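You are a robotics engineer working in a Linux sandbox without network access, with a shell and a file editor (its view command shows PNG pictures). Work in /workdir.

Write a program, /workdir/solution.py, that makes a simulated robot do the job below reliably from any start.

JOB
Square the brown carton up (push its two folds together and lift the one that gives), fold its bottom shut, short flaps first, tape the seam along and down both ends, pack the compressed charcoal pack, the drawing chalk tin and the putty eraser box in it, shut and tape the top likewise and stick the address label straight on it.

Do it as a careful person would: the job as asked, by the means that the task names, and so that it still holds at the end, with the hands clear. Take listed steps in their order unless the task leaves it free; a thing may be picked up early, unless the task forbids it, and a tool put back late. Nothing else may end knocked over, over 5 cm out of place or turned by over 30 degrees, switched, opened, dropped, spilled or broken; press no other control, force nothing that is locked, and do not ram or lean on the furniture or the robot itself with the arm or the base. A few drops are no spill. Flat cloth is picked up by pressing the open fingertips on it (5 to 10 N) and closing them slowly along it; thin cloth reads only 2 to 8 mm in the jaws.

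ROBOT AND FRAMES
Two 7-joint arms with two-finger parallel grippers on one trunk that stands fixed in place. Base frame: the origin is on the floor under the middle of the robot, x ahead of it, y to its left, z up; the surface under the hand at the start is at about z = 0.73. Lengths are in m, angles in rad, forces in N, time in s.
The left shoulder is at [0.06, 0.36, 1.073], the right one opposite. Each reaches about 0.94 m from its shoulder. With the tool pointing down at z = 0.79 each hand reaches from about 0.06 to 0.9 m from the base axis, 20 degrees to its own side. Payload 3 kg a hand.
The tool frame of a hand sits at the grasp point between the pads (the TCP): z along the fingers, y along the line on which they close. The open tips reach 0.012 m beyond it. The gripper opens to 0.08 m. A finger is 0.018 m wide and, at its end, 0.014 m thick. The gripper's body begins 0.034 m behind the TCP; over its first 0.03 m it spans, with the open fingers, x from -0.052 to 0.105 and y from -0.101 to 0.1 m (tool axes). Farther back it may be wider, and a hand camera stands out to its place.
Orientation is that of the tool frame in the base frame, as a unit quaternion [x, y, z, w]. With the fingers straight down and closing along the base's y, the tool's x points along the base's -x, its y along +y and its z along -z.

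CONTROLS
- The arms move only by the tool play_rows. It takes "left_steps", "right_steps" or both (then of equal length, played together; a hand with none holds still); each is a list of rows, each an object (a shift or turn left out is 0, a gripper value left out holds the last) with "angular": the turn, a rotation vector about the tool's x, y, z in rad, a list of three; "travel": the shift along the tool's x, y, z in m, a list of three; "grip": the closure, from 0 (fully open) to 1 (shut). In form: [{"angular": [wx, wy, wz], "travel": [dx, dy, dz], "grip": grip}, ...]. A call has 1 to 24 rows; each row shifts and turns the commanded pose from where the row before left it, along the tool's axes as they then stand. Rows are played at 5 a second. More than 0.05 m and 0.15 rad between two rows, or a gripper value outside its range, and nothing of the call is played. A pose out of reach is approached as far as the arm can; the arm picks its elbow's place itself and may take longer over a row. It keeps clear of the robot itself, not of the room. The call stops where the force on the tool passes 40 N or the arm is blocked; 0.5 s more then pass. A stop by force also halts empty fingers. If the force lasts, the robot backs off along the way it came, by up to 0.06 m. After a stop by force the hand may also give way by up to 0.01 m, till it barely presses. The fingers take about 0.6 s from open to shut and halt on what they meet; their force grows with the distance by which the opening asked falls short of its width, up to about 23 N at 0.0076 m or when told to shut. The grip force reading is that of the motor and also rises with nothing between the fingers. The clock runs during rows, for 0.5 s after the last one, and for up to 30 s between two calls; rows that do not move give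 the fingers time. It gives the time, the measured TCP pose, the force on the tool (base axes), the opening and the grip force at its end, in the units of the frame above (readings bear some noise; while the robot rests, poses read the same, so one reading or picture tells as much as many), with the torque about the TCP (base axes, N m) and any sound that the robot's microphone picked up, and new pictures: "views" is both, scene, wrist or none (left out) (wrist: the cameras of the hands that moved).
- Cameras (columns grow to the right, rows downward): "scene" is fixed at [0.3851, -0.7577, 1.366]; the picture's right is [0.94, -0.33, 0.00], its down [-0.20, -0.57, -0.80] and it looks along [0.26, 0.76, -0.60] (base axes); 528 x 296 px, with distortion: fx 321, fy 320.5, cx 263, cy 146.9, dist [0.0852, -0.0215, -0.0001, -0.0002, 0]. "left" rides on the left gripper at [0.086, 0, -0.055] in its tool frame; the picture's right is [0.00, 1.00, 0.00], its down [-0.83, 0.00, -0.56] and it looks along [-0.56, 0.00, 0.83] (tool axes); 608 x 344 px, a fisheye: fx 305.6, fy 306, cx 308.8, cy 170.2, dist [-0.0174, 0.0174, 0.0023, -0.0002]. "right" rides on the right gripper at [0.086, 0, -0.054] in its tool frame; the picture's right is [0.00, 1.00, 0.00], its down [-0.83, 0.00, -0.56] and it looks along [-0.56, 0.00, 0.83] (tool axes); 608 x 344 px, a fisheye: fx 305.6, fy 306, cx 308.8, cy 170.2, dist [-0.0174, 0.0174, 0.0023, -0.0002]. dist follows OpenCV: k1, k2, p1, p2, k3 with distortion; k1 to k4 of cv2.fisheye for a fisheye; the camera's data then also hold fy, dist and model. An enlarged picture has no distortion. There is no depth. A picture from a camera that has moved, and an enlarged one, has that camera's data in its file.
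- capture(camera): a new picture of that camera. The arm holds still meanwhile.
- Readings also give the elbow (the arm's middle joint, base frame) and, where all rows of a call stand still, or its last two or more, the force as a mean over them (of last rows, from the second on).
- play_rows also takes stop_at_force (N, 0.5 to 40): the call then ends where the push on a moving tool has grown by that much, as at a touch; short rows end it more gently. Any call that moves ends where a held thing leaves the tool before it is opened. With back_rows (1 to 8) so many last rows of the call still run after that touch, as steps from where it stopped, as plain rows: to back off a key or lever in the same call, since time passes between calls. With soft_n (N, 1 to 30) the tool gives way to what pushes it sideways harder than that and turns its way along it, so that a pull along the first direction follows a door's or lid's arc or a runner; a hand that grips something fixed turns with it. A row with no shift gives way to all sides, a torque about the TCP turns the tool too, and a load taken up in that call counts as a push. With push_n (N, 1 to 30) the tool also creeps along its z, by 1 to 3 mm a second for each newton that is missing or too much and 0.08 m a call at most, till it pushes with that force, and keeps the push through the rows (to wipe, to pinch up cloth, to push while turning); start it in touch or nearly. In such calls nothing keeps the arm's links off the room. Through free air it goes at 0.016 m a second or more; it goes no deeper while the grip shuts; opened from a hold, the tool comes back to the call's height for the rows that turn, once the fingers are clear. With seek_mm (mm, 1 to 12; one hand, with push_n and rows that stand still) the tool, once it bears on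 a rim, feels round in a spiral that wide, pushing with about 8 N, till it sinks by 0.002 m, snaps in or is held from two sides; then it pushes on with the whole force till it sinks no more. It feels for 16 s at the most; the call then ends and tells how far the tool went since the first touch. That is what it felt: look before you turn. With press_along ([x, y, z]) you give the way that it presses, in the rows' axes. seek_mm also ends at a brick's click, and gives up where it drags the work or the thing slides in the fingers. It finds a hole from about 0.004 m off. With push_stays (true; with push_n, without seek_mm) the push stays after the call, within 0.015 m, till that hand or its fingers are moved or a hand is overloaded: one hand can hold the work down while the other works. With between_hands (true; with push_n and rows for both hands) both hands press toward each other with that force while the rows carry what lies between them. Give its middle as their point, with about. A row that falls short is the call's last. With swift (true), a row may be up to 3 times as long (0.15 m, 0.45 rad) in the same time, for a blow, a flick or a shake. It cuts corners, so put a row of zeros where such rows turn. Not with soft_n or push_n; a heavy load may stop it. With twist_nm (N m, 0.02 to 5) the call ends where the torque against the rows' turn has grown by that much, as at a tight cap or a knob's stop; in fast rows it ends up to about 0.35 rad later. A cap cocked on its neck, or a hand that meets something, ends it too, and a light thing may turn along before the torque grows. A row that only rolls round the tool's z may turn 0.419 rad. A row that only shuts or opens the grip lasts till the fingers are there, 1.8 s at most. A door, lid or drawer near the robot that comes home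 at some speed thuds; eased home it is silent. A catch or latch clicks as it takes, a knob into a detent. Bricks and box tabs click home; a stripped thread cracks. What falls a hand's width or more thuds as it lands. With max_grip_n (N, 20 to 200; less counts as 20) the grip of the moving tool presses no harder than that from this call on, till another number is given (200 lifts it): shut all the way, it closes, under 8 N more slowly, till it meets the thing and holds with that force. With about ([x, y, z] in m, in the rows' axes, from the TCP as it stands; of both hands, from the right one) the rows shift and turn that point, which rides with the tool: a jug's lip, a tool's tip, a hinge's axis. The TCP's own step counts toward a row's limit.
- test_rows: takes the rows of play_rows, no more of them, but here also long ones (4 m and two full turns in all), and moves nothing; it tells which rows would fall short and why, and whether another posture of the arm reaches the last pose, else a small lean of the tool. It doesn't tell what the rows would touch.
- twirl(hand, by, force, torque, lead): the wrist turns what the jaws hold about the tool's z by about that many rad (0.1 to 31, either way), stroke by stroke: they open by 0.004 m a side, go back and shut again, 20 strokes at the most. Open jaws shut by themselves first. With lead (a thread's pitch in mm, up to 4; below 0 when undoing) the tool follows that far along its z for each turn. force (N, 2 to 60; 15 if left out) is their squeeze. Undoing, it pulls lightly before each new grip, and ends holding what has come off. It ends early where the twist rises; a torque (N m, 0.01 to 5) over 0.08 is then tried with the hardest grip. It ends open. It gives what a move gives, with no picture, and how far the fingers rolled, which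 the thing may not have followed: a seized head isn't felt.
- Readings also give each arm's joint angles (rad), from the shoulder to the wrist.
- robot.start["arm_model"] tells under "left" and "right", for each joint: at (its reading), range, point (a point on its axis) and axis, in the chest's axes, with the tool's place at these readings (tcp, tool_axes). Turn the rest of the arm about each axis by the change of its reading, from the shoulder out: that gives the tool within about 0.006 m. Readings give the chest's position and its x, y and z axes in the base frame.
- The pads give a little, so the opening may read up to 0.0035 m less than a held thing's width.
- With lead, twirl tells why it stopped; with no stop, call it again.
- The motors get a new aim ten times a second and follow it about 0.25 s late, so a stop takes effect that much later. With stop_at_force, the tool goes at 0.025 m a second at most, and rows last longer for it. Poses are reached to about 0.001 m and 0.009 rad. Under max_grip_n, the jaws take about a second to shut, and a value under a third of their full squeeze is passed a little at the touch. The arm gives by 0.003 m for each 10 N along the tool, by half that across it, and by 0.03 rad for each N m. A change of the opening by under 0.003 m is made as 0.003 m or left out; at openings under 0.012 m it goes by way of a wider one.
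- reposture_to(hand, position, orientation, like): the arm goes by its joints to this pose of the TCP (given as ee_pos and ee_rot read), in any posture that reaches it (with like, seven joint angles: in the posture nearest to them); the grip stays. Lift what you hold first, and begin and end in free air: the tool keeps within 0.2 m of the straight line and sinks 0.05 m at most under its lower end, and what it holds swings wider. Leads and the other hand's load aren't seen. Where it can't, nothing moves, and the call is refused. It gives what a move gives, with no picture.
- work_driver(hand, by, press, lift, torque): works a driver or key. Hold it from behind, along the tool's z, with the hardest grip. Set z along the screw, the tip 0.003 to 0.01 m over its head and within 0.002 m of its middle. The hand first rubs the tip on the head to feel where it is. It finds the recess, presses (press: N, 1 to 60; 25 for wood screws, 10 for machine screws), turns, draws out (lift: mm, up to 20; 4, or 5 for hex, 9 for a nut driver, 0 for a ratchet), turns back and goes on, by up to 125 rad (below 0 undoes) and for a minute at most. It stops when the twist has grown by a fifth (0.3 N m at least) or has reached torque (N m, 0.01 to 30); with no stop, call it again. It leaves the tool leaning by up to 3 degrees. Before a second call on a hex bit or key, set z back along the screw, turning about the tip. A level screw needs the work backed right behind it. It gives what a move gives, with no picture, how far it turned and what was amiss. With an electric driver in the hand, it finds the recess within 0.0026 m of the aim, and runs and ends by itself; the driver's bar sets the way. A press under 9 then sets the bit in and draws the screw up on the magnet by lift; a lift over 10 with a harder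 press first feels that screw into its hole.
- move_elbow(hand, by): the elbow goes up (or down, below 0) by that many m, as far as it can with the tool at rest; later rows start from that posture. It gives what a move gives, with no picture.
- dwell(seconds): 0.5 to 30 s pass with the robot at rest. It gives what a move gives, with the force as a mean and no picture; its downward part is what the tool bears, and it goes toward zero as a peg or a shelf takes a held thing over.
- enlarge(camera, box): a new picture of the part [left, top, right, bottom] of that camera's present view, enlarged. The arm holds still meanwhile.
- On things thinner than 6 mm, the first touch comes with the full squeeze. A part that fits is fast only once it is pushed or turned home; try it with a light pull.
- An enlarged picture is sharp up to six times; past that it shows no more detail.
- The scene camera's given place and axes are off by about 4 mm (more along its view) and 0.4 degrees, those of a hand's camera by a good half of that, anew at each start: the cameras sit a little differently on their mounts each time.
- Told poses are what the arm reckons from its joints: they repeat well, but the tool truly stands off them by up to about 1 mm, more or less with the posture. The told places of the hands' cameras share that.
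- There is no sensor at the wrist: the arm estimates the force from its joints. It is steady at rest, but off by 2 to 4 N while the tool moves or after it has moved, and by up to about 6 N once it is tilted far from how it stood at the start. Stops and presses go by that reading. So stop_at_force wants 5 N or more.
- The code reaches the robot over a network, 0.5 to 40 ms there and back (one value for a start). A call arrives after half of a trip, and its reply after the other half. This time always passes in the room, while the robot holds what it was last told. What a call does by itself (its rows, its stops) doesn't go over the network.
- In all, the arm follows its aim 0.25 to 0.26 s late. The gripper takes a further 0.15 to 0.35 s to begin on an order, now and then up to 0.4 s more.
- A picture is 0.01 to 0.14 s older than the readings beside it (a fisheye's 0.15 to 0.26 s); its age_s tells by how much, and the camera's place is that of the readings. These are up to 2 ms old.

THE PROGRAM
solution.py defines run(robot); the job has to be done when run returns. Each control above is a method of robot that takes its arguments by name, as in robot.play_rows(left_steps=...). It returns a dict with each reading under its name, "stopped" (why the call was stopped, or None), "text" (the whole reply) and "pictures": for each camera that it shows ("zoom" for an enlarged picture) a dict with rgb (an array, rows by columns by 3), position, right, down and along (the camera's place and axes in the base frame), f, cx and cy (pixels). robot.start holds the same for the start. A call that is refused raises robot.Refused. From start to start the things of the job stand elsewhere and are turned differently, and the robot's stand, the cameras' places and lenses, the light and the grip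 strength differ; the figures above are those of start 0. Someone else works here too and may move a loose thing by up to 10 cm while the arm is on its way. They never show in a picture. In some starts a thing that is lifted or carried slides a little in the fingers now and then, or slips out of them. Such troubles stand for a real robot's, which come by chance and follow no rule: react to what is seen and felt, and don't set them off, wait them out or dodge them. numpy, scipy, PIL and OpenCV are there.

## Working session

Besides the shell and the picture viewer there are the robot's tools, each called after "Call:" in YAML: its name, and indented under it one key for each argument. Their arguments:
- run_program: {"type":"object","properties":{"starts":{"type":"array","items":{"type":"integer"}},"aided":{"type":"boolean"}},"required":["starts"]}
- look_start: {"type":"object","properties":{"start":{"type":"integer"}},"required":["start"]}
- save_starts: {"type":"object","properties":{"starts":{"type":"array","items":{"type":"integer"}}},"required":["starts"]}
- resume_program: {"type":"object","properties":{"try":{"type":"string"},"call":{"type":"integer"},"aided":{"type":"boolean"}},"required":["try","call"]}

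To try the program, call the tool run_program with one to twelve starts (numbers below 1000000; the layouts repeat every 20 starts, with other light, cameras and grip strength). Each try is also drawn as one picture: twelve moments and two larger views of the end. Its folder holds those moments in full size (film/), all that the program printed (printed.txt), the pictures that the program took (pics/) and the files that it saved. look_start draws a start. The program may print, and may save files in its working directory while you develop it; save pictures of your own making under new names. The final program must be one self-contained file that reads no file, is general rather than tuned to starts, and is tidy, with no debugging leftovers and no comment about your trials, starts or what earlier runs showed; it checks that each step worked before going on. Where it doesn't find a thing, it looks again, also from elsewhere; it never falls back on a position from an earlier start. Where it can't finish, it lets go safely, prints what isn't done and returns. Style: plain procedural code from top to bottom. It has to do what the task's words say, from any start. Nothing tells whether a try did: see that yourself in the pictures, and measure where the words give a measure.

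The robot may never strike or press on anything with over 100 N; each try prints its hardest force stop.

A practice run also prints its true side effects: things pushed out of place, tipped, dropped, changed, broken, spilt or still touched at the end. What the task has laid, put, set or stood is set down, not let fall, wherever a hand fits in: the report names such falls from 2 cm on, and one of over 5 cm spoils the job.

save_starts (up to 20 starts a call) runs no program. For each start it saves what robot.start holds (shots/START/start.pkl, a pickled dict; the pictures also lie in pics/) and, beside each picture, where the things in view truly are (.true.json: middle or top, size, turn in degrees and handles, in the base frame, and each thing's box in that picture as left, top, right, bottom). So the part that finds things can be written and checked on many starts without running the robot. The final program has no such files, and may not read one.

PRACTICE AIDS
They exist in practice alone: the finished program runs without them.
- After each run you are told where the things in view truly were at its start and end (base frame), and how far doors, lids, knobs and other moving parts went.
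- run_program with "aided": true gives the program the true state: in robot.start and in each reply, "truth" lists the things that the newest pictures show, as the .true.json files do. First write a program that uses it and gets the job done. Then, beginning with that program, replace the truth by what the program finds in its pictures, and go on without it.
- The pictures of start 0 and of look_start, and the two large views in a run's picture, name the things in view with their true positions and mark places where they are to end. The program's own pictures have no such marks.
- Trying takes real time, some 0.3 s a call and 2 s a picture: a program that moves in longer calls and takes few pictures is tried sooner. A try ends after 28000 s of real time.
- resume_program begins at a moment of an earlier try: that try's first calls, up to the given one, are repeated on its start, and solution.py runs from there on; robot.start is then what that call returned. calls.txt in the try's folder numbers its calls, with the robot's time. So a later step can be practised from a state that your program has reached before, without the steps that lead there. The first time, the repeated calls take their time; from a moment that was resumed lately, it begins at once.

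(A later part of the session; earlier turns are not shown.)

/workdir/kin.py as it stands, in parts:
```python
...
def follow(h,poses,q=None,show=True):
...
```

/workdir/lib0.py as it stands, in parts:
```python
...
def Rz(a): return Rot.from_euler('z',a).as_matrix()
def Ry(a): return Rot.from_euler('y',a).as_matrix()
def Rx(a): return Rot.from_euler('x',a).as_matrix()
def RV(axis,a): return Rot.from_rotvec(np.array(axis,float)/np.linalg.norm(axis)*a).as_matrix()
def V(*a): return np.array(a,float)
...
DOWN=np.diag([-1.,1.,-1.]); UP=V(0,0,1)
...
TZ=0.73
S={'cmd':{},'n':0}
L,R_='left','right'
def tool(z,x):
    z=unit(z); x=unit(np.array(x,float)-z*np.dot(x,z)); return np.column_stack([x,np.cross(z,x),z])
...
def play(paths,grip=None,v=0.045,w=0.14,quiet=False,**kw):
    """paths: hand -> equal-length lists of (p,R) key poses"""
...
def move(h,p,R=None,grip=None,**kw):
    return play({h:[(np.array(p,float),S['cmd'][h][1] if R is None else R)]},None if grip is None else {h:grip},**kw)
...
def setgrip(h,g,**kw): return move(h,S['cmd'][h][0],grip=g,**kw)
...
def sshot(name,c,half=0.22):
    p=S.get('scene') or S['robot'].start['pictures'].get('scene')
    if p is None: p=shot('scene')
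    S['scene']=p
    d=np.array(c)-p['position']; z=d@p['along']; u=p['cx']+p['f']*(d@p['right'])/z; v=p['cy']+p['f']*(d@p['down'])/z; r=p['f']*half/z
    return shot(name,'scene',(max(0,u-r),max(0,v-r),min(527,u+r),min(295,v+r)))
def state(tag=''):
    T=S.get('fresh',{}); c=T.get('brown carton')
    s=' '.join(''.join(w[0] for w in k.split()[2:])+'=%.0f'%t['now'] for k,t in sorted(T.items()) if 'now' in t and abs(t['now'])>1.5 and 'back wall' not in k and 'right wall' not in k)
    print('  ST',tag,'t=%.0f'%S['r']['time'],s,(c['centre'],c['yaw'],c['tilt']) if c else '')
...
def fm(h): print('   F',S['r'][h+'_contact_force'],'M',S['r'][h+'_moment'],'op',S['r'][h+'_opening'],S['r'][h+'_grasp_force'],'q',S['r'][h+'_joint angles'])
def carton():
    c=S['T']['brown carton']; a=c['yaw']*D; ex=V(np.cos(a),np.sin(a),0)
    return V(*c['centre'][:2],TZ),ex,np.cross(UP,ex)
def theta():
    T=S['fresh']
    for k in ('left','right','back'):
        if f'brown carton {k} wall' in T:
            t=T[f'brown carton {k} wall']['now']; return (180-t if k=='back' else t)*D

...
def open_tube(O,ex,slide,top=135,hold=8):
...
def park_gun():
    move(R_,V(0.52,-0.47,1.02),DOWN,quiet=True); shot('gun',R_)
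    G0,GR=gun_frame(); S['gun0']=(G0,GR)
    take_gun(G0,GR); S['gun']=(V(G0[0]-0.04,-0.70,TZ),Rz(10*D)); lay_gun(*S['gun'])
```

```bash
cd /workdir; ls; cat lib0.py; cat e1.py; cat pr.sh
```

```text
cam.py
e1.py
kin.py
lib0.py
pics
pr.sh
runs
shots
solution.py
start0
tile.py
v
import numpy as np, cv2, time, pickle
from scipy.spatial.transform import Rotation as Rot
np.set_printoptions(suppress=True,linewidth=160)
class Halt(Exception): pass
def run(robot):
    begin(robot)
    try: job()
    except Halt: shot('halt'); state('halt')
def Rz(a): return Rot.from_euler('z',a).as_matrix()
def Ry(a): return Rot.from_euler('y',a).as_matrix()
def Rx(a): return Rot.from_euler('x',a).as_matrix()
def RV(axis,a): return Rot.from_rotvec(np.array(axis,float)/np.linalg.norm(axis)*a).as_matrix()
def V(*a): return np.array(a,float)
def unit(v): return np.array(v,float)/np.linalg.norm(v)
DOWN=np.diag([-1.,1.,-1.]); UP=V(0,0,1)
D=np.pi/180
TZ=0.73
S={'cmd':{},'n':0}
L,R_='left','right'
def tool(z,x):
    z=unit(z); x=unit(np.array(x,float)-z*np.dot(x,z)); return np.column_stack([x,np.cross(z,x),z])
def note(r):
    S['r']={**S.get('r',{}),**r}
    if r.get('truth'):
        tr=r['truth']; tr=tr['things'] if isinstance(tr,dict) else tr
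        S['fresh']={t['name']:t for t in tr}
        S.setdefault('T',{}).update(S['fresh'])
    return r
def begin(robot):
    S['robot']=robot; note(robot.start)
    for h in (L,R_): S['cmd'][h]=pose(h)
def pose(h):
    r=S['r']; return np.array(r[h+'_ee_pos']),Rot.from_quat(r[h+'_ee_rot']).as_matrix()
def force(h): return np.array(S['r'][h+'_contact_force'])
def ang(R0,R1): return Rot.from_matrix(R0.T@R1).magnitude()
def between(a,b,t):
    return a[0]+(b[0]-a[0])*t, a[1]@Rot.from_rotvec(Rot.from_matrix(a[1].T@b[1]).as_rotvec()*t).as_matrix()
def play(paths,grip=None,v=0.045,w=0.14,quiet=False,**kw):
    """paths: hand -> equal-length lists of (p,R) key poses"""
    hands=list(paths); n=len(paths[hands[0]])
    cur={h:S['cmd'][h] for h in hands}; seq={h:[] for h in hands}
    for k in range(n):
        m=max(max(np.linalg.norm(paths[h][k][0]-cur[h][0])/v,ang(cur[h][1],paths[h][k][1])/w) for h in hands)
        m=max(1,int(np.ceil(m-1e-6)))
        for h in hands:
            seq[h]+=[between(cur[h],paths[h][k],(i+1)/m) for i in range(m)]; cur[h]=paths[h][k]
    N=len(seq[hands[0]])
    for i in range(0,N,24):
        args={}
        for h in hands:
            p0,R0=S['cmd'][h]; rows=[]
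            for p,R in seq[h][i:i+24]:
                row={'travel':(R0.T@(p-p0)).tolist(),'angular':Rot.from_matrix(R0.T@R).as_rotvec().tolist()}
                if grip and h in grip: row['grip']=float(grip[h])
                rows.append(row); p0,R0=p,R
            args[h+'_steps']=rows; S['cmd'][h]=(p0,R0)
        r=note(S['robot'].play_rows(**args,**kw)); S['n']+=1
        if r['stopped']:
            print('STOPPED',r['stopped'])
            for h in hands: print('   ',h,pose(h)[0],'aim',cur[h][0].round(4),'F',r[h+'_contact_force'],'M',r[h+'_moment'],r[h+'_joint angles'])
            for h in hands: S['cmd'][h]=pose(h)
            if 'stop_at_force' not in kw: raise Halt()
            break
    if not quiet and not S.get('hush'):
        for h in hands:
            q,Q=pose(h); print(f"#{S['n']}",h[0],q.round(4),'err',((q-cur[h][0])*1000).round(1),round(ang(Q,cur[h][1]),3),'F',r[h+'_contact_force'],'op',r[h+'_opening'])
    return r
def move(h,p,R=None,grip=None,**kw):
    return play({h:[(np.array(p,float),S['cmd'][h][1] if R is None else R)]},None if grip is None else {h:grip},**kw)
def shift(h,d,**kw): return move(h,S['cmd'][h][0]+np.array(d,float),**kw)
def setgrip(h,g,**kw): return move(h,S['cmd'][h][0],grip=g,**kw)
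def dwell(t):
    r=note(S['robot'].dwell(seconds=t)); S['n']+=1; return r
def save(name,pic):
    cv2.imwrite(name+'.png',np.asarray(pic['rgb'])[:,:,::-1]); pickle.dump(pic,open(name+'.pkl','wb'))
CAMP=np.array([0.086,0,-0.055]); CAMA=np.array([-0.5631,0,0.8264])
def look_pose(target,dist,az,el):
    R=Rz(az)@Ry((el-55.73*D))@DOWN
    c=np.array(target)-dist*(R@CAMA)
    return c-R@CAMP,R
def shot(name,cam='scene',box=None):
    rb=S['robot']; S['n']+=1
    if box is None: r=note(rb.capture(camera=cam)); p=r['pictures'][cam]
    else: r=note(rb.enlarge(camera=cam,box=[int(b) for b in box])); p=r['pictures']['zoom']
    save(name,p); return p
def sshot(name,c,half=0.22):
    p=S.get('scene') or S['robot'].start['pictures'].get('scene')
    if p is None: p=shot('scene')
    S['scene']=p
    d=np.array(c)-p['position']; z=d@p['along']; u=p['cx']+p['f']*(d@p['right'])/z; v=p['cy']+p['f']*(d@p['down'])/z; r=p['f']*half/z
    return shot(name,'scene',(max(0,u-r),max(0,v-r),min(527,u+r),min(295,v+r)))
def state(tag=''):
    T=S.get('fresh',{}); c=T.get('brown carton')
    s=' '.join(''.join(w[0] for w in k.split()[2:])+'=%.0f'%t['now'] for k,t in sorted(T.items()) if 'now' in t and abs(t['now'])>1.5 and 'back wall' not in k and 'right wall' not in k)
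    print('  ST',tag,'t=%.0f'%S['r']['time'],s,(c['centre'],c['yaw'],c['tilt']) if c else '')
ROLLER=V(0.142,-0.047,0.032)
def gun_hand(roller,u,beta,grasp):
    """tool pose that puts the roller's middle at roller, handle leaning beta toward u"""
    x=-UP*np.cos(beta)-u*np.sin(beta); y=-u*np.cos(beta)+UP*np.sin(beta); G=np.column_stack([x,y,np.cross(x,y)])
    return roller+G@(grasp[0]-ROLLER), G@grasp[1]
def gun_truth(h=R_):
    g=S['fresh'].get('red tape gun')
    if g:
        p,R=pose(h); print('  gun in hand',(R.T@(V(*g['centre'])-p)*1000).round(0),(R.T@(V(*g['handles'][0])-p)*1000).round(0),g['centre'],g['yaw'],g['tilt'])
def fm(h): print('   F',S['r'][h+'_contact_force'],'M',S['r'][h+'_moment'],'op',S['r'][h+'_opening'],S['r'][h+'_grasp_force'],'q',S['r'][h+'_joint angles'])
def carton():
    c=S['T']['brown carton']; a=c['yaw']*D; ex=V(np.cos(a),np.sin(a),0)
    return V(*c['centre'][:2],TZ),ex,np.cross(UP,ex)
def theta():
    T=S['fresh']
    for k in ('left','right','back'):
        if f'brown carton {k} wall' in T:
            t=T[f'brown carton {k} wall']['now']; return (180-t if k=='back' else t)*D

GRASP=(V(-0.042,-0.0125,0.028),DOWN)
def gun_frame():
    g=S['T']['red tape gun']; GR=Rz(g['yaw']*D)
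    return V(*g['centre'][:2],TZ)+GR@V(0,-0.0047,0),GR
def take_gun(G0,GR):
    p=G0+GR@GRASP[0]; R=GR@GRASP[1]
    play({R_:[(p+0.15*UP,R),(p+0.03*UP,R),(p+0.01*UP,R),(p,R)]},{R_:0.3},quiet=True); setgrip(R_,1,quiet=True); shift(R_,0.1*UP,v=0.025,quiet=True)
def lay_gun(G0,GR):
    p=G0+GR@GRASP[0]; R=GR@GRASP[1]
    play({R_:[(p+0.1*UP,R),(p+0.02*UP,R),(p+0.008*UP,R),(p+0.003*UP,R),(p,R)]},quiet=True); setgrip(R_,0.3,quiet=True); shift(R_,0.15*UP,quiet=True)

def open_tube(O,ex,slide,top=135,hold=8):
    A=O-0.11*ex; C=O+0.27*ex; gap=0.05; la=25*D
    RL=tool(-UP,-ex)
    def attitude(la):
        z=-UP*np.cos(la)-ex*np.sin(la); y=-ex*np.cos(la)+UP*np.sin(la); return np.column_stack([np.cross(y,z),y,z])
    RR=attitude(la)
    pl=A-0.020*ex+0.0135*UP; pr=C+0.011*ex+(0.0015+0.014*np.sin(la))*UP-RR@V(0,-gap/2,0.012)
    play({L:[(pl+0.15*UP,RL),(pl+0.02*UP,RL)],R_:[(pr+0.15*UP,RR),(pr+0.02*UP,RR)]},{L:0.4,R_:1-gap/0.08},quiet=True)
    play({L:[(pl,RL)],R_:[(pr,RR)]},v=0.01,quiet=True)
    play({L:[(pl+0.014*ex,RL)],R_:[(pr-0.014*ex,RR)]},v=0.005,quiet=True)
    shift(R_,0.018*UP,v=0.005,quiet=True)
    tot=0.003
    for k in range(12):
        d=0.002; tot+=d
        play({h:[(S['cmd'][h][0]+s*d*ex,S['cmd'][h][1])] for h,s in ((L,1),(R_,-1))},v=0.005,quiet=True)
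        f=(force(R_)-force(L))@ex/2
        if theta()>4*D or f>31: break
    print('gave',f,theta()/D)
    def a(t): return A+slide*np.interp(t,(30,90),(0,1))*ex
    def fold(t): return a(t)+0.22*ex+0.0035*UP+0.16*(np.cos(t*D)*ex+np.sin(t*D)*UP)
    def rp(t,sq=0,pen=0):
        R=attitude(np.interp(t,(50,90),(25,3))*D)
        return fold(t)+(0.001*np.sin(t*D)-sq)*ex-(0.001+pen)*UP-R@V(0,-gap/2,0.012),R
    def lp(t,sq=0): return a(t)+(sq+min(-0.009,0.058/np.tan(t*D)-0.0035/np.sin(t*D)-0.051))*ex+0.0135*UP,RL
    play({R_:[rp(14,tot),rp(20,0.005),rp(30,0.001)],L:[lp(14,tot),lp(20,0.004),lp(30,0.001)]},v=0.01,quiet=True); state()
    for ts in ((40,50,55,60),(70,80,90)):
        play({R_:[rp(t) for t in ts],L:[lp(t) for t in ts]},v=0.015); state()
    play({R_:[rp(90,0,0.003)]},v=0.003); state()
    p=S['cmd'][L][0]
    play({L:[(p-0.02*ex,RL),(p+0.08*UP-0.06*ex,RL),(p+0.25*UP-0.2*ex,RL)]},quiet=True); state()
    play({R_:[rp(t,0,0.003) for t in range(95,top+1,5)]},v=0.01); state()
    dwell(hold)
    play({R_:[rp(t,0,0.0025) for t in range(top-5,89,-5)]},v=0.01); state()
    move(R_,*rp(90,0,-0.008),v=0.002,quiet=True)
    shift(R_,0.06*UP,quiet=True); state('rest')
def squeezer(h,c,axis,half,roll,cone=20*D):
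    """hand pose with the fingertips on a wall; axis points from the left hand to the right one"""
    inw=axis if h==L else -axis; up=RV(-axis,roll)@UP
    R=tool(inw*np.cos(cone)-up*np.sin(cone),up)
    return c-inw*half-R@V(0.009,0,0.012),R
def roll_box(c0,c1,axis,half,r0,r1,high):
    both=lambda seq:{h:[squeezer(h,c,axis,hf,r*D) for c,hf,r in seq] for h in (L,R_)}
    play(both([(c0+0.15*UP,half+0.05,r0),(c0,half+0.03,r0)]),{L:0.4,R_:0.4}); state()
    play(both([(c0,half-0.004,r0)]),v=0.008); state()
    a=V(*c0[:2],TZ+high); b=V(*c1[:2],TZ+high)
    play(both([(a,half-0.004,r0)]),v=0.02); state()
    play(both([(a+(b-a)*k/12,half-0.004,r0+(r1-r0)*k/12) for k in range(1,13)])); state()
    play(both([(c1+0.01*UP,half-0.004,r1)]),v=0.02,quiet=True)
    play(both([(c1,half-0.004,r1)]),v=0.004); state()
    play(both([(c1,half+0.01,r1)]),v=0.004,quiet=True)
    play(both([(c1+0.01*UP,half+0.04,r1),(c1+0.15*UP,half+0.08,r1)]),quiet=True); state()

def park_gun():
    move(R_,V(0.52,-0.47,1.02),DOWN,quiet=True); shot('gun',R_)
    G0,GR=gun_frame(); S['gun0']=(G0,GR)
    take_gun(G0,GR); S['gun']=(V(G0[0]-0.04,-0.70,TZ),Rz(10*D)); lay_gun(*S['gun'])
def job():
    S['hush']=1
    park_gun()
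    O,ex,ez=carton()
    open_tube(O,ex,0.09)
    if abs(theta()/D-90)>15: return
    O,ex,ez=carton()
    c=O+0.0835*UP+0.16*np.cos(theta())/2*ex
    roll_box(c,V(0.6,-0.2,TZ+0.127),ex,0.1135,-45,45,0.17)
    sshot('s',V(0.6,-0.2,0.85),0.3); state()
cat $(ls -d /workdir/runs/* | tail -1)/printed.txt | cut -c1-170 | sed 's/ [a-z][bt]f=-\?0//g'
```

View /workdir/start0/pics/000_scene.png

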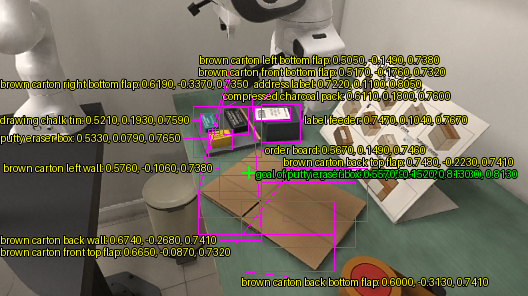

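View /workdir/v/top.png

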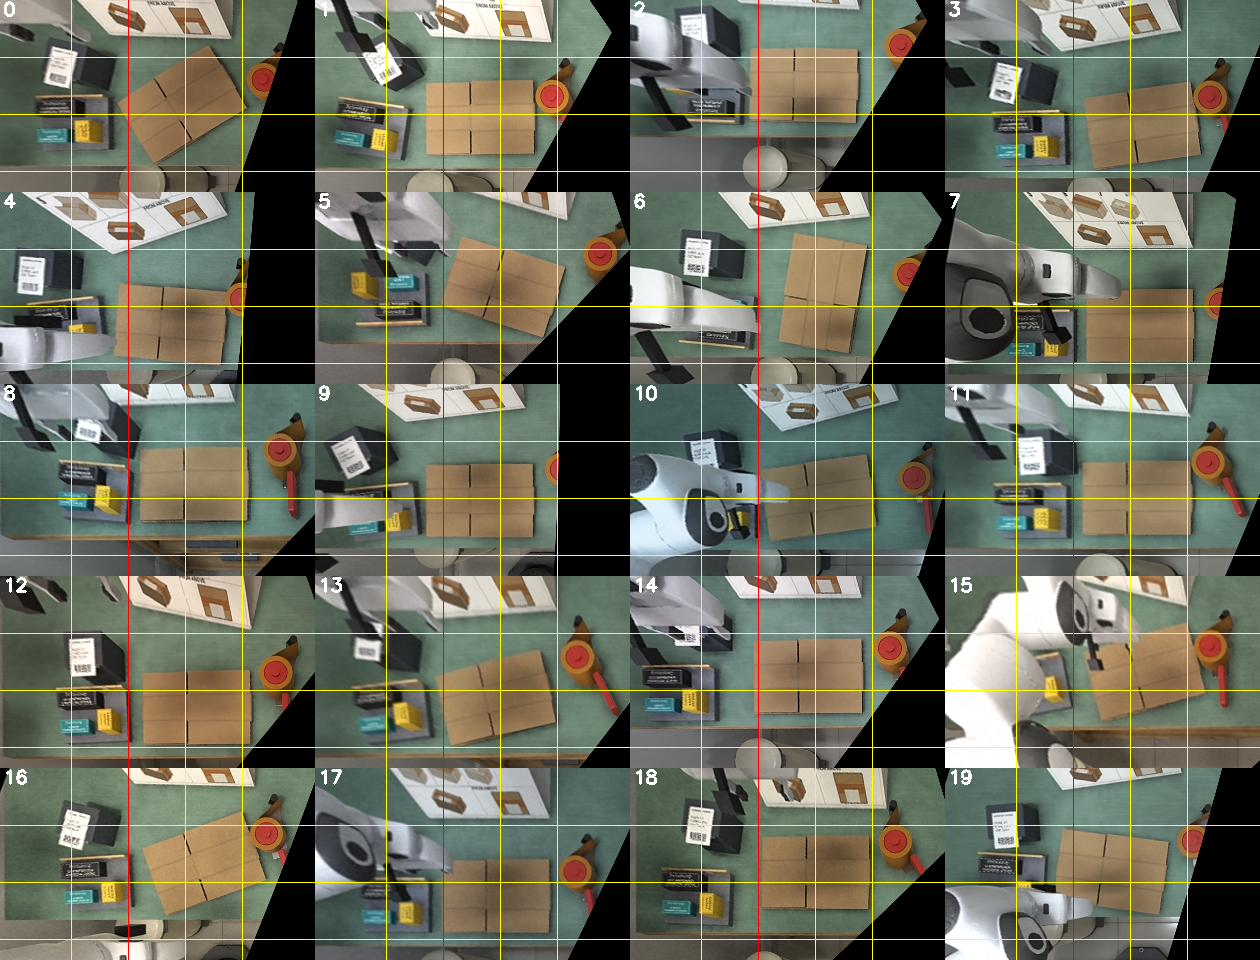

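```bash
cd /workdir; cat cam.py; cat kin.py; ls shots/14 shots/14/*; cat shots/14/pics/000_scene.true.json | head -c 5000; nproc; free -g
```

```text
import numpy as np, cv2, pickle
def project(p,X):
    X=np.asarray(X,float); d=X-np.asarray(p['position'])
    x,y,z=d@np.asarray(p['right']),d@np.asarray(p['down']),d@np.asarray(p['along'])
    k=p.get('dist'); m=p.get('model')
    if m=='fisheye':
        r=np.hypot(x,y)+1e-12; t=np.arctan2(r,z); t2=t*t
        s=t*(1+t2*(k[0]+t2*(k[1]+t2*(k[2]+t2*k[3]))))/r; a,b=x*s,y*s
    else:
        a,b=x/z,y/z
        if k is not None:
            r2=a*a+b*b; s=1+r2*(k[0]+r2*(k[1]+r2*k[4])); a,b=a*s+2*k[2]*a*b+k[3]*(r2+2*a*a),b*s+k[2]*(r2+2*b*b)+2*k[3]*a*b
    return np.stack([p['cx']+p['f']*a,p['cy']+p.get('fy',p['f'])*b],-1)
def rays(p,uv):
    uv=np.asarray(uv,float); a=(uv[...,0]-p['cx'])/p['f']; b=(uv[...,1]-p['cy'])/p.get('fy',p['f']); k=p.get('dist')
    if p.get('model')=='fisheye':
        r=np.hypot(a,b)+1e-12; t=r.copy()
        for _ in range(8): t2=t*t; t=r/(1+t2*(k[0]+t2*(k[1]+t2*(k[2]+t2*k[3]))))
        x,y,z=a/r*np.sin(t),b/r*np.sin(t),np.cos(t)
    else:
        x,y=a,b
        if k is not None:
            for _ in range(10): r2=x*x+y*y; s=1+r2*(k[0]+r2*(k[1]+r2*k[4])); x,y=a/s,b/s
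        z=np.ones_like(x)
    d=x[...,None]*np.asarray(p['right'])+y[...,None]*np.asarray(p['down'])+z[...,None]*np.asarray(p['along'])
    return d/np.linalg.norm(d,axis=-1,keepdims=True)
def plane_view(p,O,u,v,ur,vr,res):
    U,Vv=np.meshgrid(np.arange(ur[0],ur[1],res),np.arange(vr[1],vr[0],-res))
    X=np.asarray(O)+U[...,None]*np.asarray(u)+Vv[...,None]*np.asarray(v)
    uv=project(p,X).astype(np.float32)
    return cv2.remap(np.ascontiguousarray(np.asarray(p['rgb'])[:,:,::-1]),uv[...,0],uv[...,1],cv2.INTER_CUBIC)
def grid(im,ur,vr,res,step=0.02):
    im=im.copy()
    for a in np.arange(np.ceil(ur[0]/step)*step,ur[1],step):
        x=int(round((a-ur[0])/res)); im[::4,min(x,im.shape[1]-1)]=(255,255,0); cv2.putText(im,'%d'%round(a*1000),(x+2,12),0,0.4,(0,255,255),1)
    for a in np.arange(np.ceil(vr[0]/step)*step,vr[1],step):
        y=int(round((vr[1]-a)/res)); im[min(y,im.shape[0]-1),::4]=(255,255,0); cv2.putText(im,'%d'%round(a*1000),(2,y-2),0,0.4,(0,255,255),1)
    return im
def load(f): return pickle.load(open(f,'rb'))
def tri(obs):
    A=np.zeros((3,3)); b=np.zeros(3)
    for p,uv in obs:
        d=rays(p,np.array(uv,float)); M=np.eye(3)-np.outer(d,d); A+=M; b+=M@np.asarray(p['position'])
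    return np.linalg.solve(A,b)
import numpy as np, cam
from scipy.spatial.transform import Rotation as Rot
st=cam.load('/workdir/shots/14/start.pkl'); M=st['arm_model']; CH=np.array(st['chest position'])
def rot(a,t):
    K=np.array([[0,-a[2],a[1]],[a[2],0,-a[0]],[-a[1],a[0],0]]); return np.eye(3)+np.sin(t)*K+(1-np.cos(t))*K@K
def fk(h,q):
    m=M[h]; R=np.eye(3); t=np.zeros(3); P=[];A=[]
    for i in range(7):
        a=np.array(m['axis'][i]); a/=np.linalg.norm(a); p=np.array(m['point'][i])
        P.append(R@p+t+CH); A.append(R@a)
        Q=rot(a,q[i]-m['at'][i]); t=t+R@(p-Q@p); R=R@Q
    return R@np.array(m['tcp'])+t+CH, R@np.array(m['tool_axes']).T, np.array(P), np.array(A)
def ik(h,p,R,q,n=40):
    rg=np.array(M[h]['range']); mid=rg.mean(1); half=(rg[:,1]-rg[:,0])/2; q=np.array(q,float)
    for k in range(n):
        t,Q,P,A=fk(h,q); e=np.r_[p-t,0.3*Rot.from_matrix(R@Q.T).as_rotvec()]
        J=np.vstack([np.cross(A,t-P).T,0.3*A.T]); Ji=J.T@np.linalg.inv(J@J.T+1e-4*np.eye(6))
        u=(q-mid)/half; g=-0.3*u**5-0.02*(q-np.array(M[h]['at']))*np.array([0,0,1,0,0,0,0])
        d=Ji@e+((np.eye(7)-Ji@J)@g if k<n-6 else 0); d*=min(1,0.2/(np.abs(d).max()+1e-9))
        q=np.clip(q+d,rg[:,0],rg[:,1])
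    t,Q,P,A=fk(h,q)
    return q,np.linalg.norm(p-t)+0.3*Rot.from_matrix(R@Q.T).magnitude(),np.minimum(q-rg[:,0],rg[:,1]-q).min()
def follow(h,poses,q=None,show=True):
    q=np.array(M[h]['at']) if q is None else q; p0,R0,_,_=fk(h,q); worst=0; mm=9
    for p,R in poses:
        rv=Rot.from_matrix(R0.T@R).as_rotvec(); n=int(max(np.linalg.norm(p-p0)/0.08,np.linalg.norm(rv)/0.25))+1
        for i in range(1,n+1): q,e,m=ik(h,p0+(p-p0)*i/n,R0@Rot.from_rotvec(rv*i/n).as_matrix(),q,14 if i<n else 30)
        p0,R0=p,R; worst=max(worst,e); mm=min(mm,m)
        if show: P=fk(h,q)[2]; print(h[0],p.round(2),'err %.3f marg %.2f'%(e,m),q.round(2),'wrist',P[4].round(2),'elb',P[3].round(2))
    return q,worst,mm
shots/14/start.pkl

shots/14:
pics
start.pkl

shots/14/pics:
000_left.json
000_left.png
000_left.true.json
000_right.json
000_right.png
000_right.true.json
000_scene.json
000_scene.png
000_scene.true.json
{"time_s": 0.0, "things": [{"name": "brown carton", "centre": [0.643, -0.105, 0.732], "size": [0.22, 0.091, 0.004], "yaw": -90.0, "tilt": 0, "foot_top_z": [0.73, 0.733]}, {"name": "compressed charcoal pack", "centre": [0.626, 0.267, 0.76], "size": [0.13, 0.05, 0.024], "yaw": -90.0, "tilt": 0, "foot_top_z": [0.748, 0.772], "box": [156, 73, 194, 106]}, {"name": "brown carton inside", "top": [0.603, -0.105, 0.813], "size": [0.208, 0.148], "yaw": -90.0}, {"name": "drawing chalk tin", "centre": [0.536, 0.282, 0.759], "size": [0.095, 0.046, 0.022], "yaw": -90.0, "tilt": 0, "foot_top_z": [0.748, 0.77], "box": [128, 84, 158, 111]}, {"name": "putty eraser box", "centre": [0.546, 0.167, 0.765], "size": [0.066, 0.044, 0.034], "yaw": 0.0, "tilt": 0, "foot_top_z": [0.748, 0.782], "box": [148, 101, 180, 128]}, {"name": "address label", "centre": [0.76, 0.14, 0.805], "size": [0.076, 0.114, 0.0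], "yaw": -90.0, "tilt": 0, "foot_top_z": [0.804, 0.806], "box": [213, 73, 246, 94]}, {"name": "order board", "centre": [0.581, 0.237, 0.746], "size": [0.22, 0.18, 0.032], "yaw": -90.0, "tilt": 0, "foot_top_z": [0.73, 0.762], "box": [119, 71, 215, 140]}, {"name": "brown carton front bottom flap", "centre": [0.557, -0.105, 0.732], "handles": [[0.524, -0.069, 0.732]], "moves": "turns", "axis": [0.0, 1.0, 0.0], "pivot": [0.597, -0.105, 0.732], "now": 0.0, "shut_open": [90.0, 0.0], "box": [186, 163, 249, 224]}, {"name": "brown carton left bottom flap", "centre": [0.561, -0.075, 0.738], "handles": [[0.528, -0.101, 0.739]], "moves": "turns", "axis": [0.0, -1.0, 0.03], "pivot": [0.601, -0.075, 0.738], "now": 0.0, "shut_open": [90.0, 0.0], "box": [187, 149, 251, 201]}, {"name": "brown carton left wall", "centre": [0.643, -0.075, 0.738], "moves": "turns", "axis": [-1.0, 0.0, 0.0], "pivot": [0.643, -0.155, 0.739], "now": 2.0, "shut_open": [90.0, 0.0], "box": [215, 135, 282, 185]}, {"name": "brown carton back bottom flap", "centre": [0.557, -0.265, 0.741], "handles": [[0.524, -0.301, 0.741]], "moves": "turns", "axis": [0.0, -1.0, 0.0], "pivot": [0.597, -0.265, 0.741], "now": 0.0, "shut_open": [90.0, 0.0], "box": [221, 186, 316, 279]}, {"name": "brown carton back wall", "centre": [0.643, -0.265, 0.741], "moves": "turns", "axis": [-1.0, 0.0, 0.0], "pivot": [0.643, -0.375, 0.739], "now": 178.0, "shut_open": [90.0, 0.0], "box": [251, 168, 352, 257]}, {"name": "brown carton right bottom flap", "centre": [0.561, -0.295, 0.735], "handles": [[0.528, -0.269, 0.734]], "moves": "turns", "axis": [0.0, 1.0, -0.03], "pivot": [0.601, -0.295, 0.735], "now": -0.0, "shut_open": [90.0, 0.0], "box": [284, 255, 317, 279]}, {"name": "brown carton right wall", "centre": [0.643, -0.295, 0.735], "moves": "turns",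 "axis": [-1.0, 0.0, 0.0], "pivot": [0.643, -0.215, 0.733], "now": 2.0, "shut_open": [90.0, 0.0], "box": [319, 234, 350, 257]}, {"name": "brown carton left top flap", "centre": [0.725, -0.075, 0.738], "handles": [[0.758, -0.075, 0.738]], "moves": "turns", "axis": [0.0, 1.0, -0.03], "pivot": [0.685, -0.075, 0.738], "now": 0.0, "shut_open": [90.0, 0.0], "box": [244, 124, 307, 169]}, {"name": "brown carton front top flap", "centre": [0.729, -0.105, 0.732], "handles": [[0.762, -0.105, 0.732]], "moves": "turns", "axis": [0.0, -1.0, 0.0], "pivot": [0.689, -0.105, 0.732], "now": 0.0, "shut_open": [90.0, 0.0], "box": [271, 125, 307, 169]}]}2
               total        used        free      shared  buff/cache   available
Mem:               3           0           3           0           0           3
Swap:              0           0           0
```

```bash
cd /workdir; cat > t1.py <<'EOF'
import kin, numpy as np
exec(open('lib0.py').read())
print(np.array(kin.M['left']['range']).round(2))
for x0,y0 in ((0.52,-0.25),(0.64,-0.2),(0.66,-0.28)):
    print('--',x0,y0)
    R0=tool(V(1,0,0),V(0,1,0))
    p=V(x0-0.11,y0,0.895)
    kin.follow('left',[(V(0.5,0.0,1.05),tool(-UP,V(0,1,0))),(p+V(-0.06,0,0),R0),(p,R0),(p+V(0.03,0,0.08),Ry(45*D)@R0),(p+V(0.14,0,0.1),Ry(70*D)@R0),(V(x0,y0+0.11,1.0),Rx(-25*D)@DOWN)])
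EOF
python3 t1.py; cat runs/025_start14/calls.txt | tail -40 | cut -c1-100
```

```text
[[-2.86  2.86]
 [-1.73  1.73]
 [-2.86  2.86]
 [ 0.1   3.04]
 [-2.86  2.86]
 [-0.58  3.12]
 [-3.65  2.08]]
-- 0.52 -0.25
l [0.5  0.   1.05] err 0.000 marg 1.01 [ 0.44  0.08  0.25  2.02 -0.02  1.04 -0.87] wrist [0.43 0.06 1.26] elb [0.15 0.3  1.38]
l [ 0.35 -0.25  0.9 ] err 0.000 marg 0.94 [ 1.35  0.79  0.08  1.76 -1.73  1.53  0.97] wrist [ 0.14 -0.2   0.97] elb [0.11 0.08 1.24]
l [ 0.41 -0.25  0.9 ] err 0.000 marg 0.92 [ 1.34  0.81 -0.02  1.7  -1.77  1.42  0.96] wrist [ 0.2  -0.2   0.97] elb [0.13 0.08 1.23]
l [ 0.44 -0.25  0.98] err 0.000 marg 1.21 [ 1.    0.52  0.15  1.71 -1.11  0.88  0.29] wrist [ 0.31 -0.17  1.14] elb [0.17 0.16 1.31]
l [ 0.55 -0.25  1.  ] err 0.000 marg 0.99 [ 0.77  0.74  0.26  1.26 -0.54  1.02 -0.37] wrist [ 0.45 -0.17  1.18] elb [0.24 0.16 1.25]
l [ 0.52 -0.14  1.  ] err 0.000 marg 1.14 [0.58 0.35 0.22 1.9  0.4  0.63 0.48] wrist [ 0.44 -0.02  1.17] elb [0.2  0.24 1.34]
-- 0.64 -0.2
l [0.5  0.   1.05] err 0.000 marg 1.01 [ 0.44  0.08  0.25  2.02 -0.02  1.04 -0.87] wrist [0.43 0.06 1.26] elb [0.15 0.3  1.38]
l [ 0.47 -0.2   0.9 ] err 0.000 marg 0.98 [ 1.23  0.75 -0.04  1.82 -1.87  1.35  1.03] wrist [ 0.26 -0.16  0.97] elb [0.16 0.1  1.25]
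l [ 0.53 -0.2   0.9 ] err 0.000 marg 0.92 [ 1.22  0.81 -0.15  1.71 -1.89  1.23  1.02] wrist [ 0.32 -0.15  0.97] elb [0.17 0.1  1.23]
l [ 0.56 -0.2   0.98] err 0.000 marg 1.16 [ 0.87  0.57  0.06  1.65 -1.11  0.71  0.14] wrist [ 0.42 -0.11  1.13] elb [0.21 0.17 1.3 ]
l [ 0.67 -0.2   1.  ] err 0.000 marg 0.80 [ 0.67  0.93  0.23  0.93 -0.48  1.08 -0.6 ] wrist [ 0.55 -0.13  1.17] elb [0.28 0.16 1.2 ]
l [ 0.64 -0.09  1.  ] err 0.000 marg 1.20 [0.43 0.53 0.2  1.6  0.36 0.8  0.37] wrist [0.56 0.03 1.17] elb [0.26 0.25 1.3 ]
-- 0.66 -0.28
l [0.5  0.   1.05] err 0.000 marg 1.01 [ 0.44  0.08  0.25  2.02 -0.02  1.04 -0.87] wrist [0.43 0.06 1.26] elb [0.15 0.3  1.38]
l [ 0.49 -0.28  0.9 ] err 0.000 marg 0.77 [ 1.3   0.95 -0.13  1.45 -1.76  1.26  0.88] wrist [ 0.28 -0.22  0.96] elb [0.15 0.07 1.19]
l [ 0.55 -0.28  0.9 ] err 0.000 marg 0.69 [ 1.26  1.04 -0.22  1.31 -1.75  1.15  0.85] wrist [ 0.34 -0.22  0.96] elb [0.17 0.07 1.16]
l [ 0.58 -0.28  0.98] err 0.000 marg 0.90 [ 0.91  0.83  0.11  1.23 -1.01  0.86  0.  ] wrist [ 0.43 -0.19  1.12] elb [0.23 0.13 1.23]
l [ 0.69 -0.28  1.  ] err 0.056 marg 0.26 [ 0.84  1.25  0.01  0.36 -0.28  1.27 -0.68] wrist [ 0.53 -0.17  1.16] elb [0.28 0.12 1.09]
l [ 0.66 -0.17  1.  ] err 0.696 marg 0.00 [0.69 1.73 0.13 0.1  0.27 2.21 0.8 ] wrist [ 0.59 -0.08  0.92] elb [0.28 0.16 0.94]
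1 3.3 s play_rows
2 5.0 s play_rows
3 6.3 s play_rows
4 8.9 s play_rows
5 10.0 s play_rows
6 11.3 s play_rows
7 15.0 s play_rows
8 16.0 s play_rows
9 17.1 s play_rows
10 18.4 s play_rows
11 19.2 s play_rows
12 19.9 s play_rows
13 20.7 s play_rows
14 21.4 s play_rows
15 23.4 s play_rows
16 25.2 s play_rows
17 26.6 s play_rows
18 27.4 s play_rows
19 30.3 s play_rows
20 34.4 s play_rows
21 43.0 s dwell
22 47.1 s play_rows
23 48.8 s play_rows
24 49.8 s play_rows
25 55.9 s play_rows
26 57.4 s play_rows
27 59.0 s play_rows
28 61.9 s play_rows
29 62.9 s play_rows
30 64.0 s play_rows
31 65.3 s play_rows
32 67.0 s play_rows
33 67.0 s enlarge
```

```bash
cd /workdir; cat >> lib0.py <<'EOF'

def flap_grip(c,n,w,a,r=0.066):
    """hand pose that pinches the long flap of wall w at end n, opened outward by a"""
    d=n*np.cos(a)+w*np.sin(a); o=w*np.cos(a)-n*np.sin(a)
    return c+0.08*w+0.0455*n+r*d+0.00175*o, tool(-d,np.cross(n,w))
def tip_up(c,n,c1):
    w=UP; p,R=flap_grip(c,n,w,0)
    play({L:[(V(0.5,0.0,1.08),tool(-UP,V(0,1,0))),(p+0.07*n+0.06*UP,R),(p+0.05*n,R),(p,R)]},{L:0.3},quiet=True); state()
    setgrip(L,1); fm(L)
    ax=np.cross(n,w); path=[]
    yaw=np.pi/2-np.arctan2(-n[1],-n[0])
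    for t,s,a,up in ((15,0,0,.003),(30,0,0,.005),(45,0.1,5,.005),(60,0.3,10,.01),(75,0.6,18,.015),(90,0.9,22,.02),(90,1,22,.02)):
        Q=Rz(yaw*s)@RV(ax,t*D); nn,ww=Q@n,Q@w
        cc=c+(c1-c)*(t/90); cc[2]=TZ+up+0.127*abs(nn[2])+0.0835*abs(ww[2])
        path.append(flap_grip(cc,nn,ww,a*D))
    play({L:path},v=0.02,w=0.1); state()
    move(L,*flap_grip(c1,UP,V(0,1,0),20*D),v=0.005); state()
EOF
cat > e1.py <<'EOF'
def job():
    S['hush']=1
    park_gun()
    O,ex,ez=carton()
    open_tube(O,ex,0.09)
    if abs(theta()/D-90)>15: return
    move(R_,V(0.45,-0.55,1.1),DOWN,quiet=True)
    O,ex,ez=carton()
    c=O+0.0835*UP+0.16*np.cos(theta())/2*ex
    c1=V(0.62,-0.22,TZ+0.127)
    tip_up(c,-ez,c1)
    sshot('s',c1,0.3); state()
EOF
cat lib0.py e1.py > solution.py
```

```text
(no output)
```

Call:
run_program:
  starts: [14]
  aided: true

```text
start 14: the program ran to its end; ended at 68 s after 34 calls; force stops 0; side effects: parcel back bottom is still touched; picture: runs/030_start14/film.png
truly, at the start (base frame, m): brown carton middle [0.643, -0.105, 0.732], turned -90.0 degrees; compressed charcoal pack middle [0.626, 0.267, 0.76], turned -90.0 degrees; brown carton inside top [0.603, -0.105, 0.813], turned -90.0 degrees; drawing chalk tin middle [0.536, 0.282, 0.759], turned -90.0 degrees; putty eraser box middle [0.546, 0.167, 0.765], turned 0.0 degrees; address label middle [0.76, 0.14, 0.805], turned -90.0 degrees; order board middle [0.581, 0.237, 0.746], turned -90.0 degrees; brown carton front bottom flap middle [0.557, -0.105, 0.732], turned to 0.0 degrees (shut 90.0, open 0.0); brown carton left bottom flap middle [0.561, -0.075, 0.738], turned to 0.0 degrees (shut 90.0, open 0.0); brown carton left wall middle [0.643, -0.075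, 0.738], turned to 2.0 degrees (shut 90.0, open 0.0); brown carton back bottom flap middle [0.557, -0.265, 0.741], turned to 0.0 degrees (shut 90.0, open 0.0); brown carton back wall middle [0.643, -0.265, 0.741], turned to 178.0 degrees (shut 90.0, open 0.0); brown carton right bottom flap middle [0.561, -0.295, 0.735], turned to -0.0 degrees (shut 90.0, open 0.0); brown carton right wall middle [0.643, -0.295, 0.735], turned to 2.0 degrees (shut 90.0, open 0.0); brown carton left top flap middle [0.725, -0.075, 0.738], turned to 0.0 degrees (shut 90.0, open 0.0); brown carton front top flap middle [0.729, -0.105, 0.732], turned to 0.0 degrees (shut 90.0, open 0.0)
truly, at the end (base frame, m): brown carton middle [0.57, -0.278, 0.875], turned -26.0 degrees; compressed charcoal pack middle [0.626, 0.267, 0.76], turned -90.0 degrees; drawing chalk tin middle [0.536, 0.282, 0.759], turned -90.0 degrees; putty eraser box middle [0.546, 0.167, 0.765], turned 0.0 degrees; address label middle [0.76, 0.14, 0.805], turned -90.0 degrees; brown carton back bottom flap middle [0.647, -0.131, 0.96], turned to -1.5 degrees (shut 90.0, open 0.0); brown carton back wall middle [0.661, -0.141, 0.876], turned to 97.5 degrees (shut 90.0, open 0.0); brown carton right bottom flap middle [0.7, -0.249, 0.978], turned to -0.0 degrees (shut 90.0, open 0.0); brown carton left bottom flap middle [0.503, -0.152, 0.934], turned to -0.0 degrees (shut 90.0, open 0.0); brown carton front bottom flap middle [0.556, -0.269, 0.96], turned to 0.1 degrees (shut 90.0, open 0.0); brown carton right wall middle [0.714, -0.258, 0.898], turned to 82.5 degrees (shut 90.0, open 0.0); brown carton left wall middle [0.517, -0.161, 0.853], turned to 82.5 degrees (shut 90.0, open 0.0); brown carton back top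 flap middle [0.675, -0.151, 0.791], turned to 0.0 degrees (shut 90.0, open 0.0); brown carton right top flap middle [0.728, -0.267, 0.817], turned to -0.0 degrees (shut 90.0, open 0.0); brown carton left top flap middle [0.531, -0.17, 0.772], turned to -0.0 degrees (shut 90.0, open 0.0); brown carton front top flap middle [0.585, -0.287, 0.791], turned to 0.3 degrees (shut 90.0, open 0.0)
truly, parts that move: brown carton front bottom flap turns from 90 (shut) to 0 (open) degrees: 0 at the start, 0 to 0.1 on the way, 0.1 at the end; brown carton left bottom flap turns from 90 (shut) to 0 (open) degrees: 0 at the start, 0 to 0 on the way, -0 at the end; brown carton left wall turns from 90 (shut) to 0 (open) degrees: 2 at the start, 2 to 135 on the way, 82.5 at the end; brown carton back bottom flap turns from 90 (shut) to 0 (open) degrees: 0 at the start, -2.4 to 0 on the way, -1.5 at the end; brown carton back wall turns from 90 (shut) to 0 (open) degrees: 178 at the start, 45 to 178 on the way, 97.5 at the end; brown carton right bottom flap turns from 90 (shut) to 0 (open) degrees: -0 at the start, -0 to -0 on the way, -0 at the end; brown carton right wall turns from 90 (shut) to 0 (open) degrees: 2 at the start, 2 to 135 on the way, 82.5 at the end; brown carton left top flap turns from 90 (shut) to 0 (open) degrees: 0 at the start, 0 to 0 on the way, -0 at the end
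gave 20.0 9.2
  ST  t=25 lw=26 ([0.643, -0.104, 0.735], -90.0, 2)
  ST  t=27 lw=49 ([0.643, -0.137, 0.738], -90.0, 3)
  ST  t=28 lw=86 ([0.644, -0.189, 0.732], -90.0, 0)
  ST  t=29 lw=87 ([0.644, -0.189, 0.732], -90.0, 0)
  ST  t=31 lw=87 ([0.644, -0.189, 0.732], -90.0, 0)
  ST  t=35 lw=135 ([0.645, -0.199, 0.732], -90.0, 0)
  ST  t=48 lw=94 ([0.644, -0.204, 0.732], -90.0, 0)
  ST rest t=51 lw=92 ([0.644, -0.204, 0.732], -90.0, 0)
  ST  t=58 lw=92 ([0.644, -0.204, 0.732], -90.0, 0)
   F [0.8, -1.5, 0.9] M [0.03, -0.2, 0.24] op 0.0032 34.7 q [0.838, 0.836, 0.307, 1.719, -2.126, 1.442, 0.935]
  ST  t=66 bbf=-2 lw=82 ([0.564, -0.282, 0.897], -26.0, 92)
  ST  t=68 lw=82 ([0.571, -0.278, 0.875], -26.0, 91)
  ST  t=68 lw=82 ([0.57, -0.278, 0.875], -26.0, 91)
```

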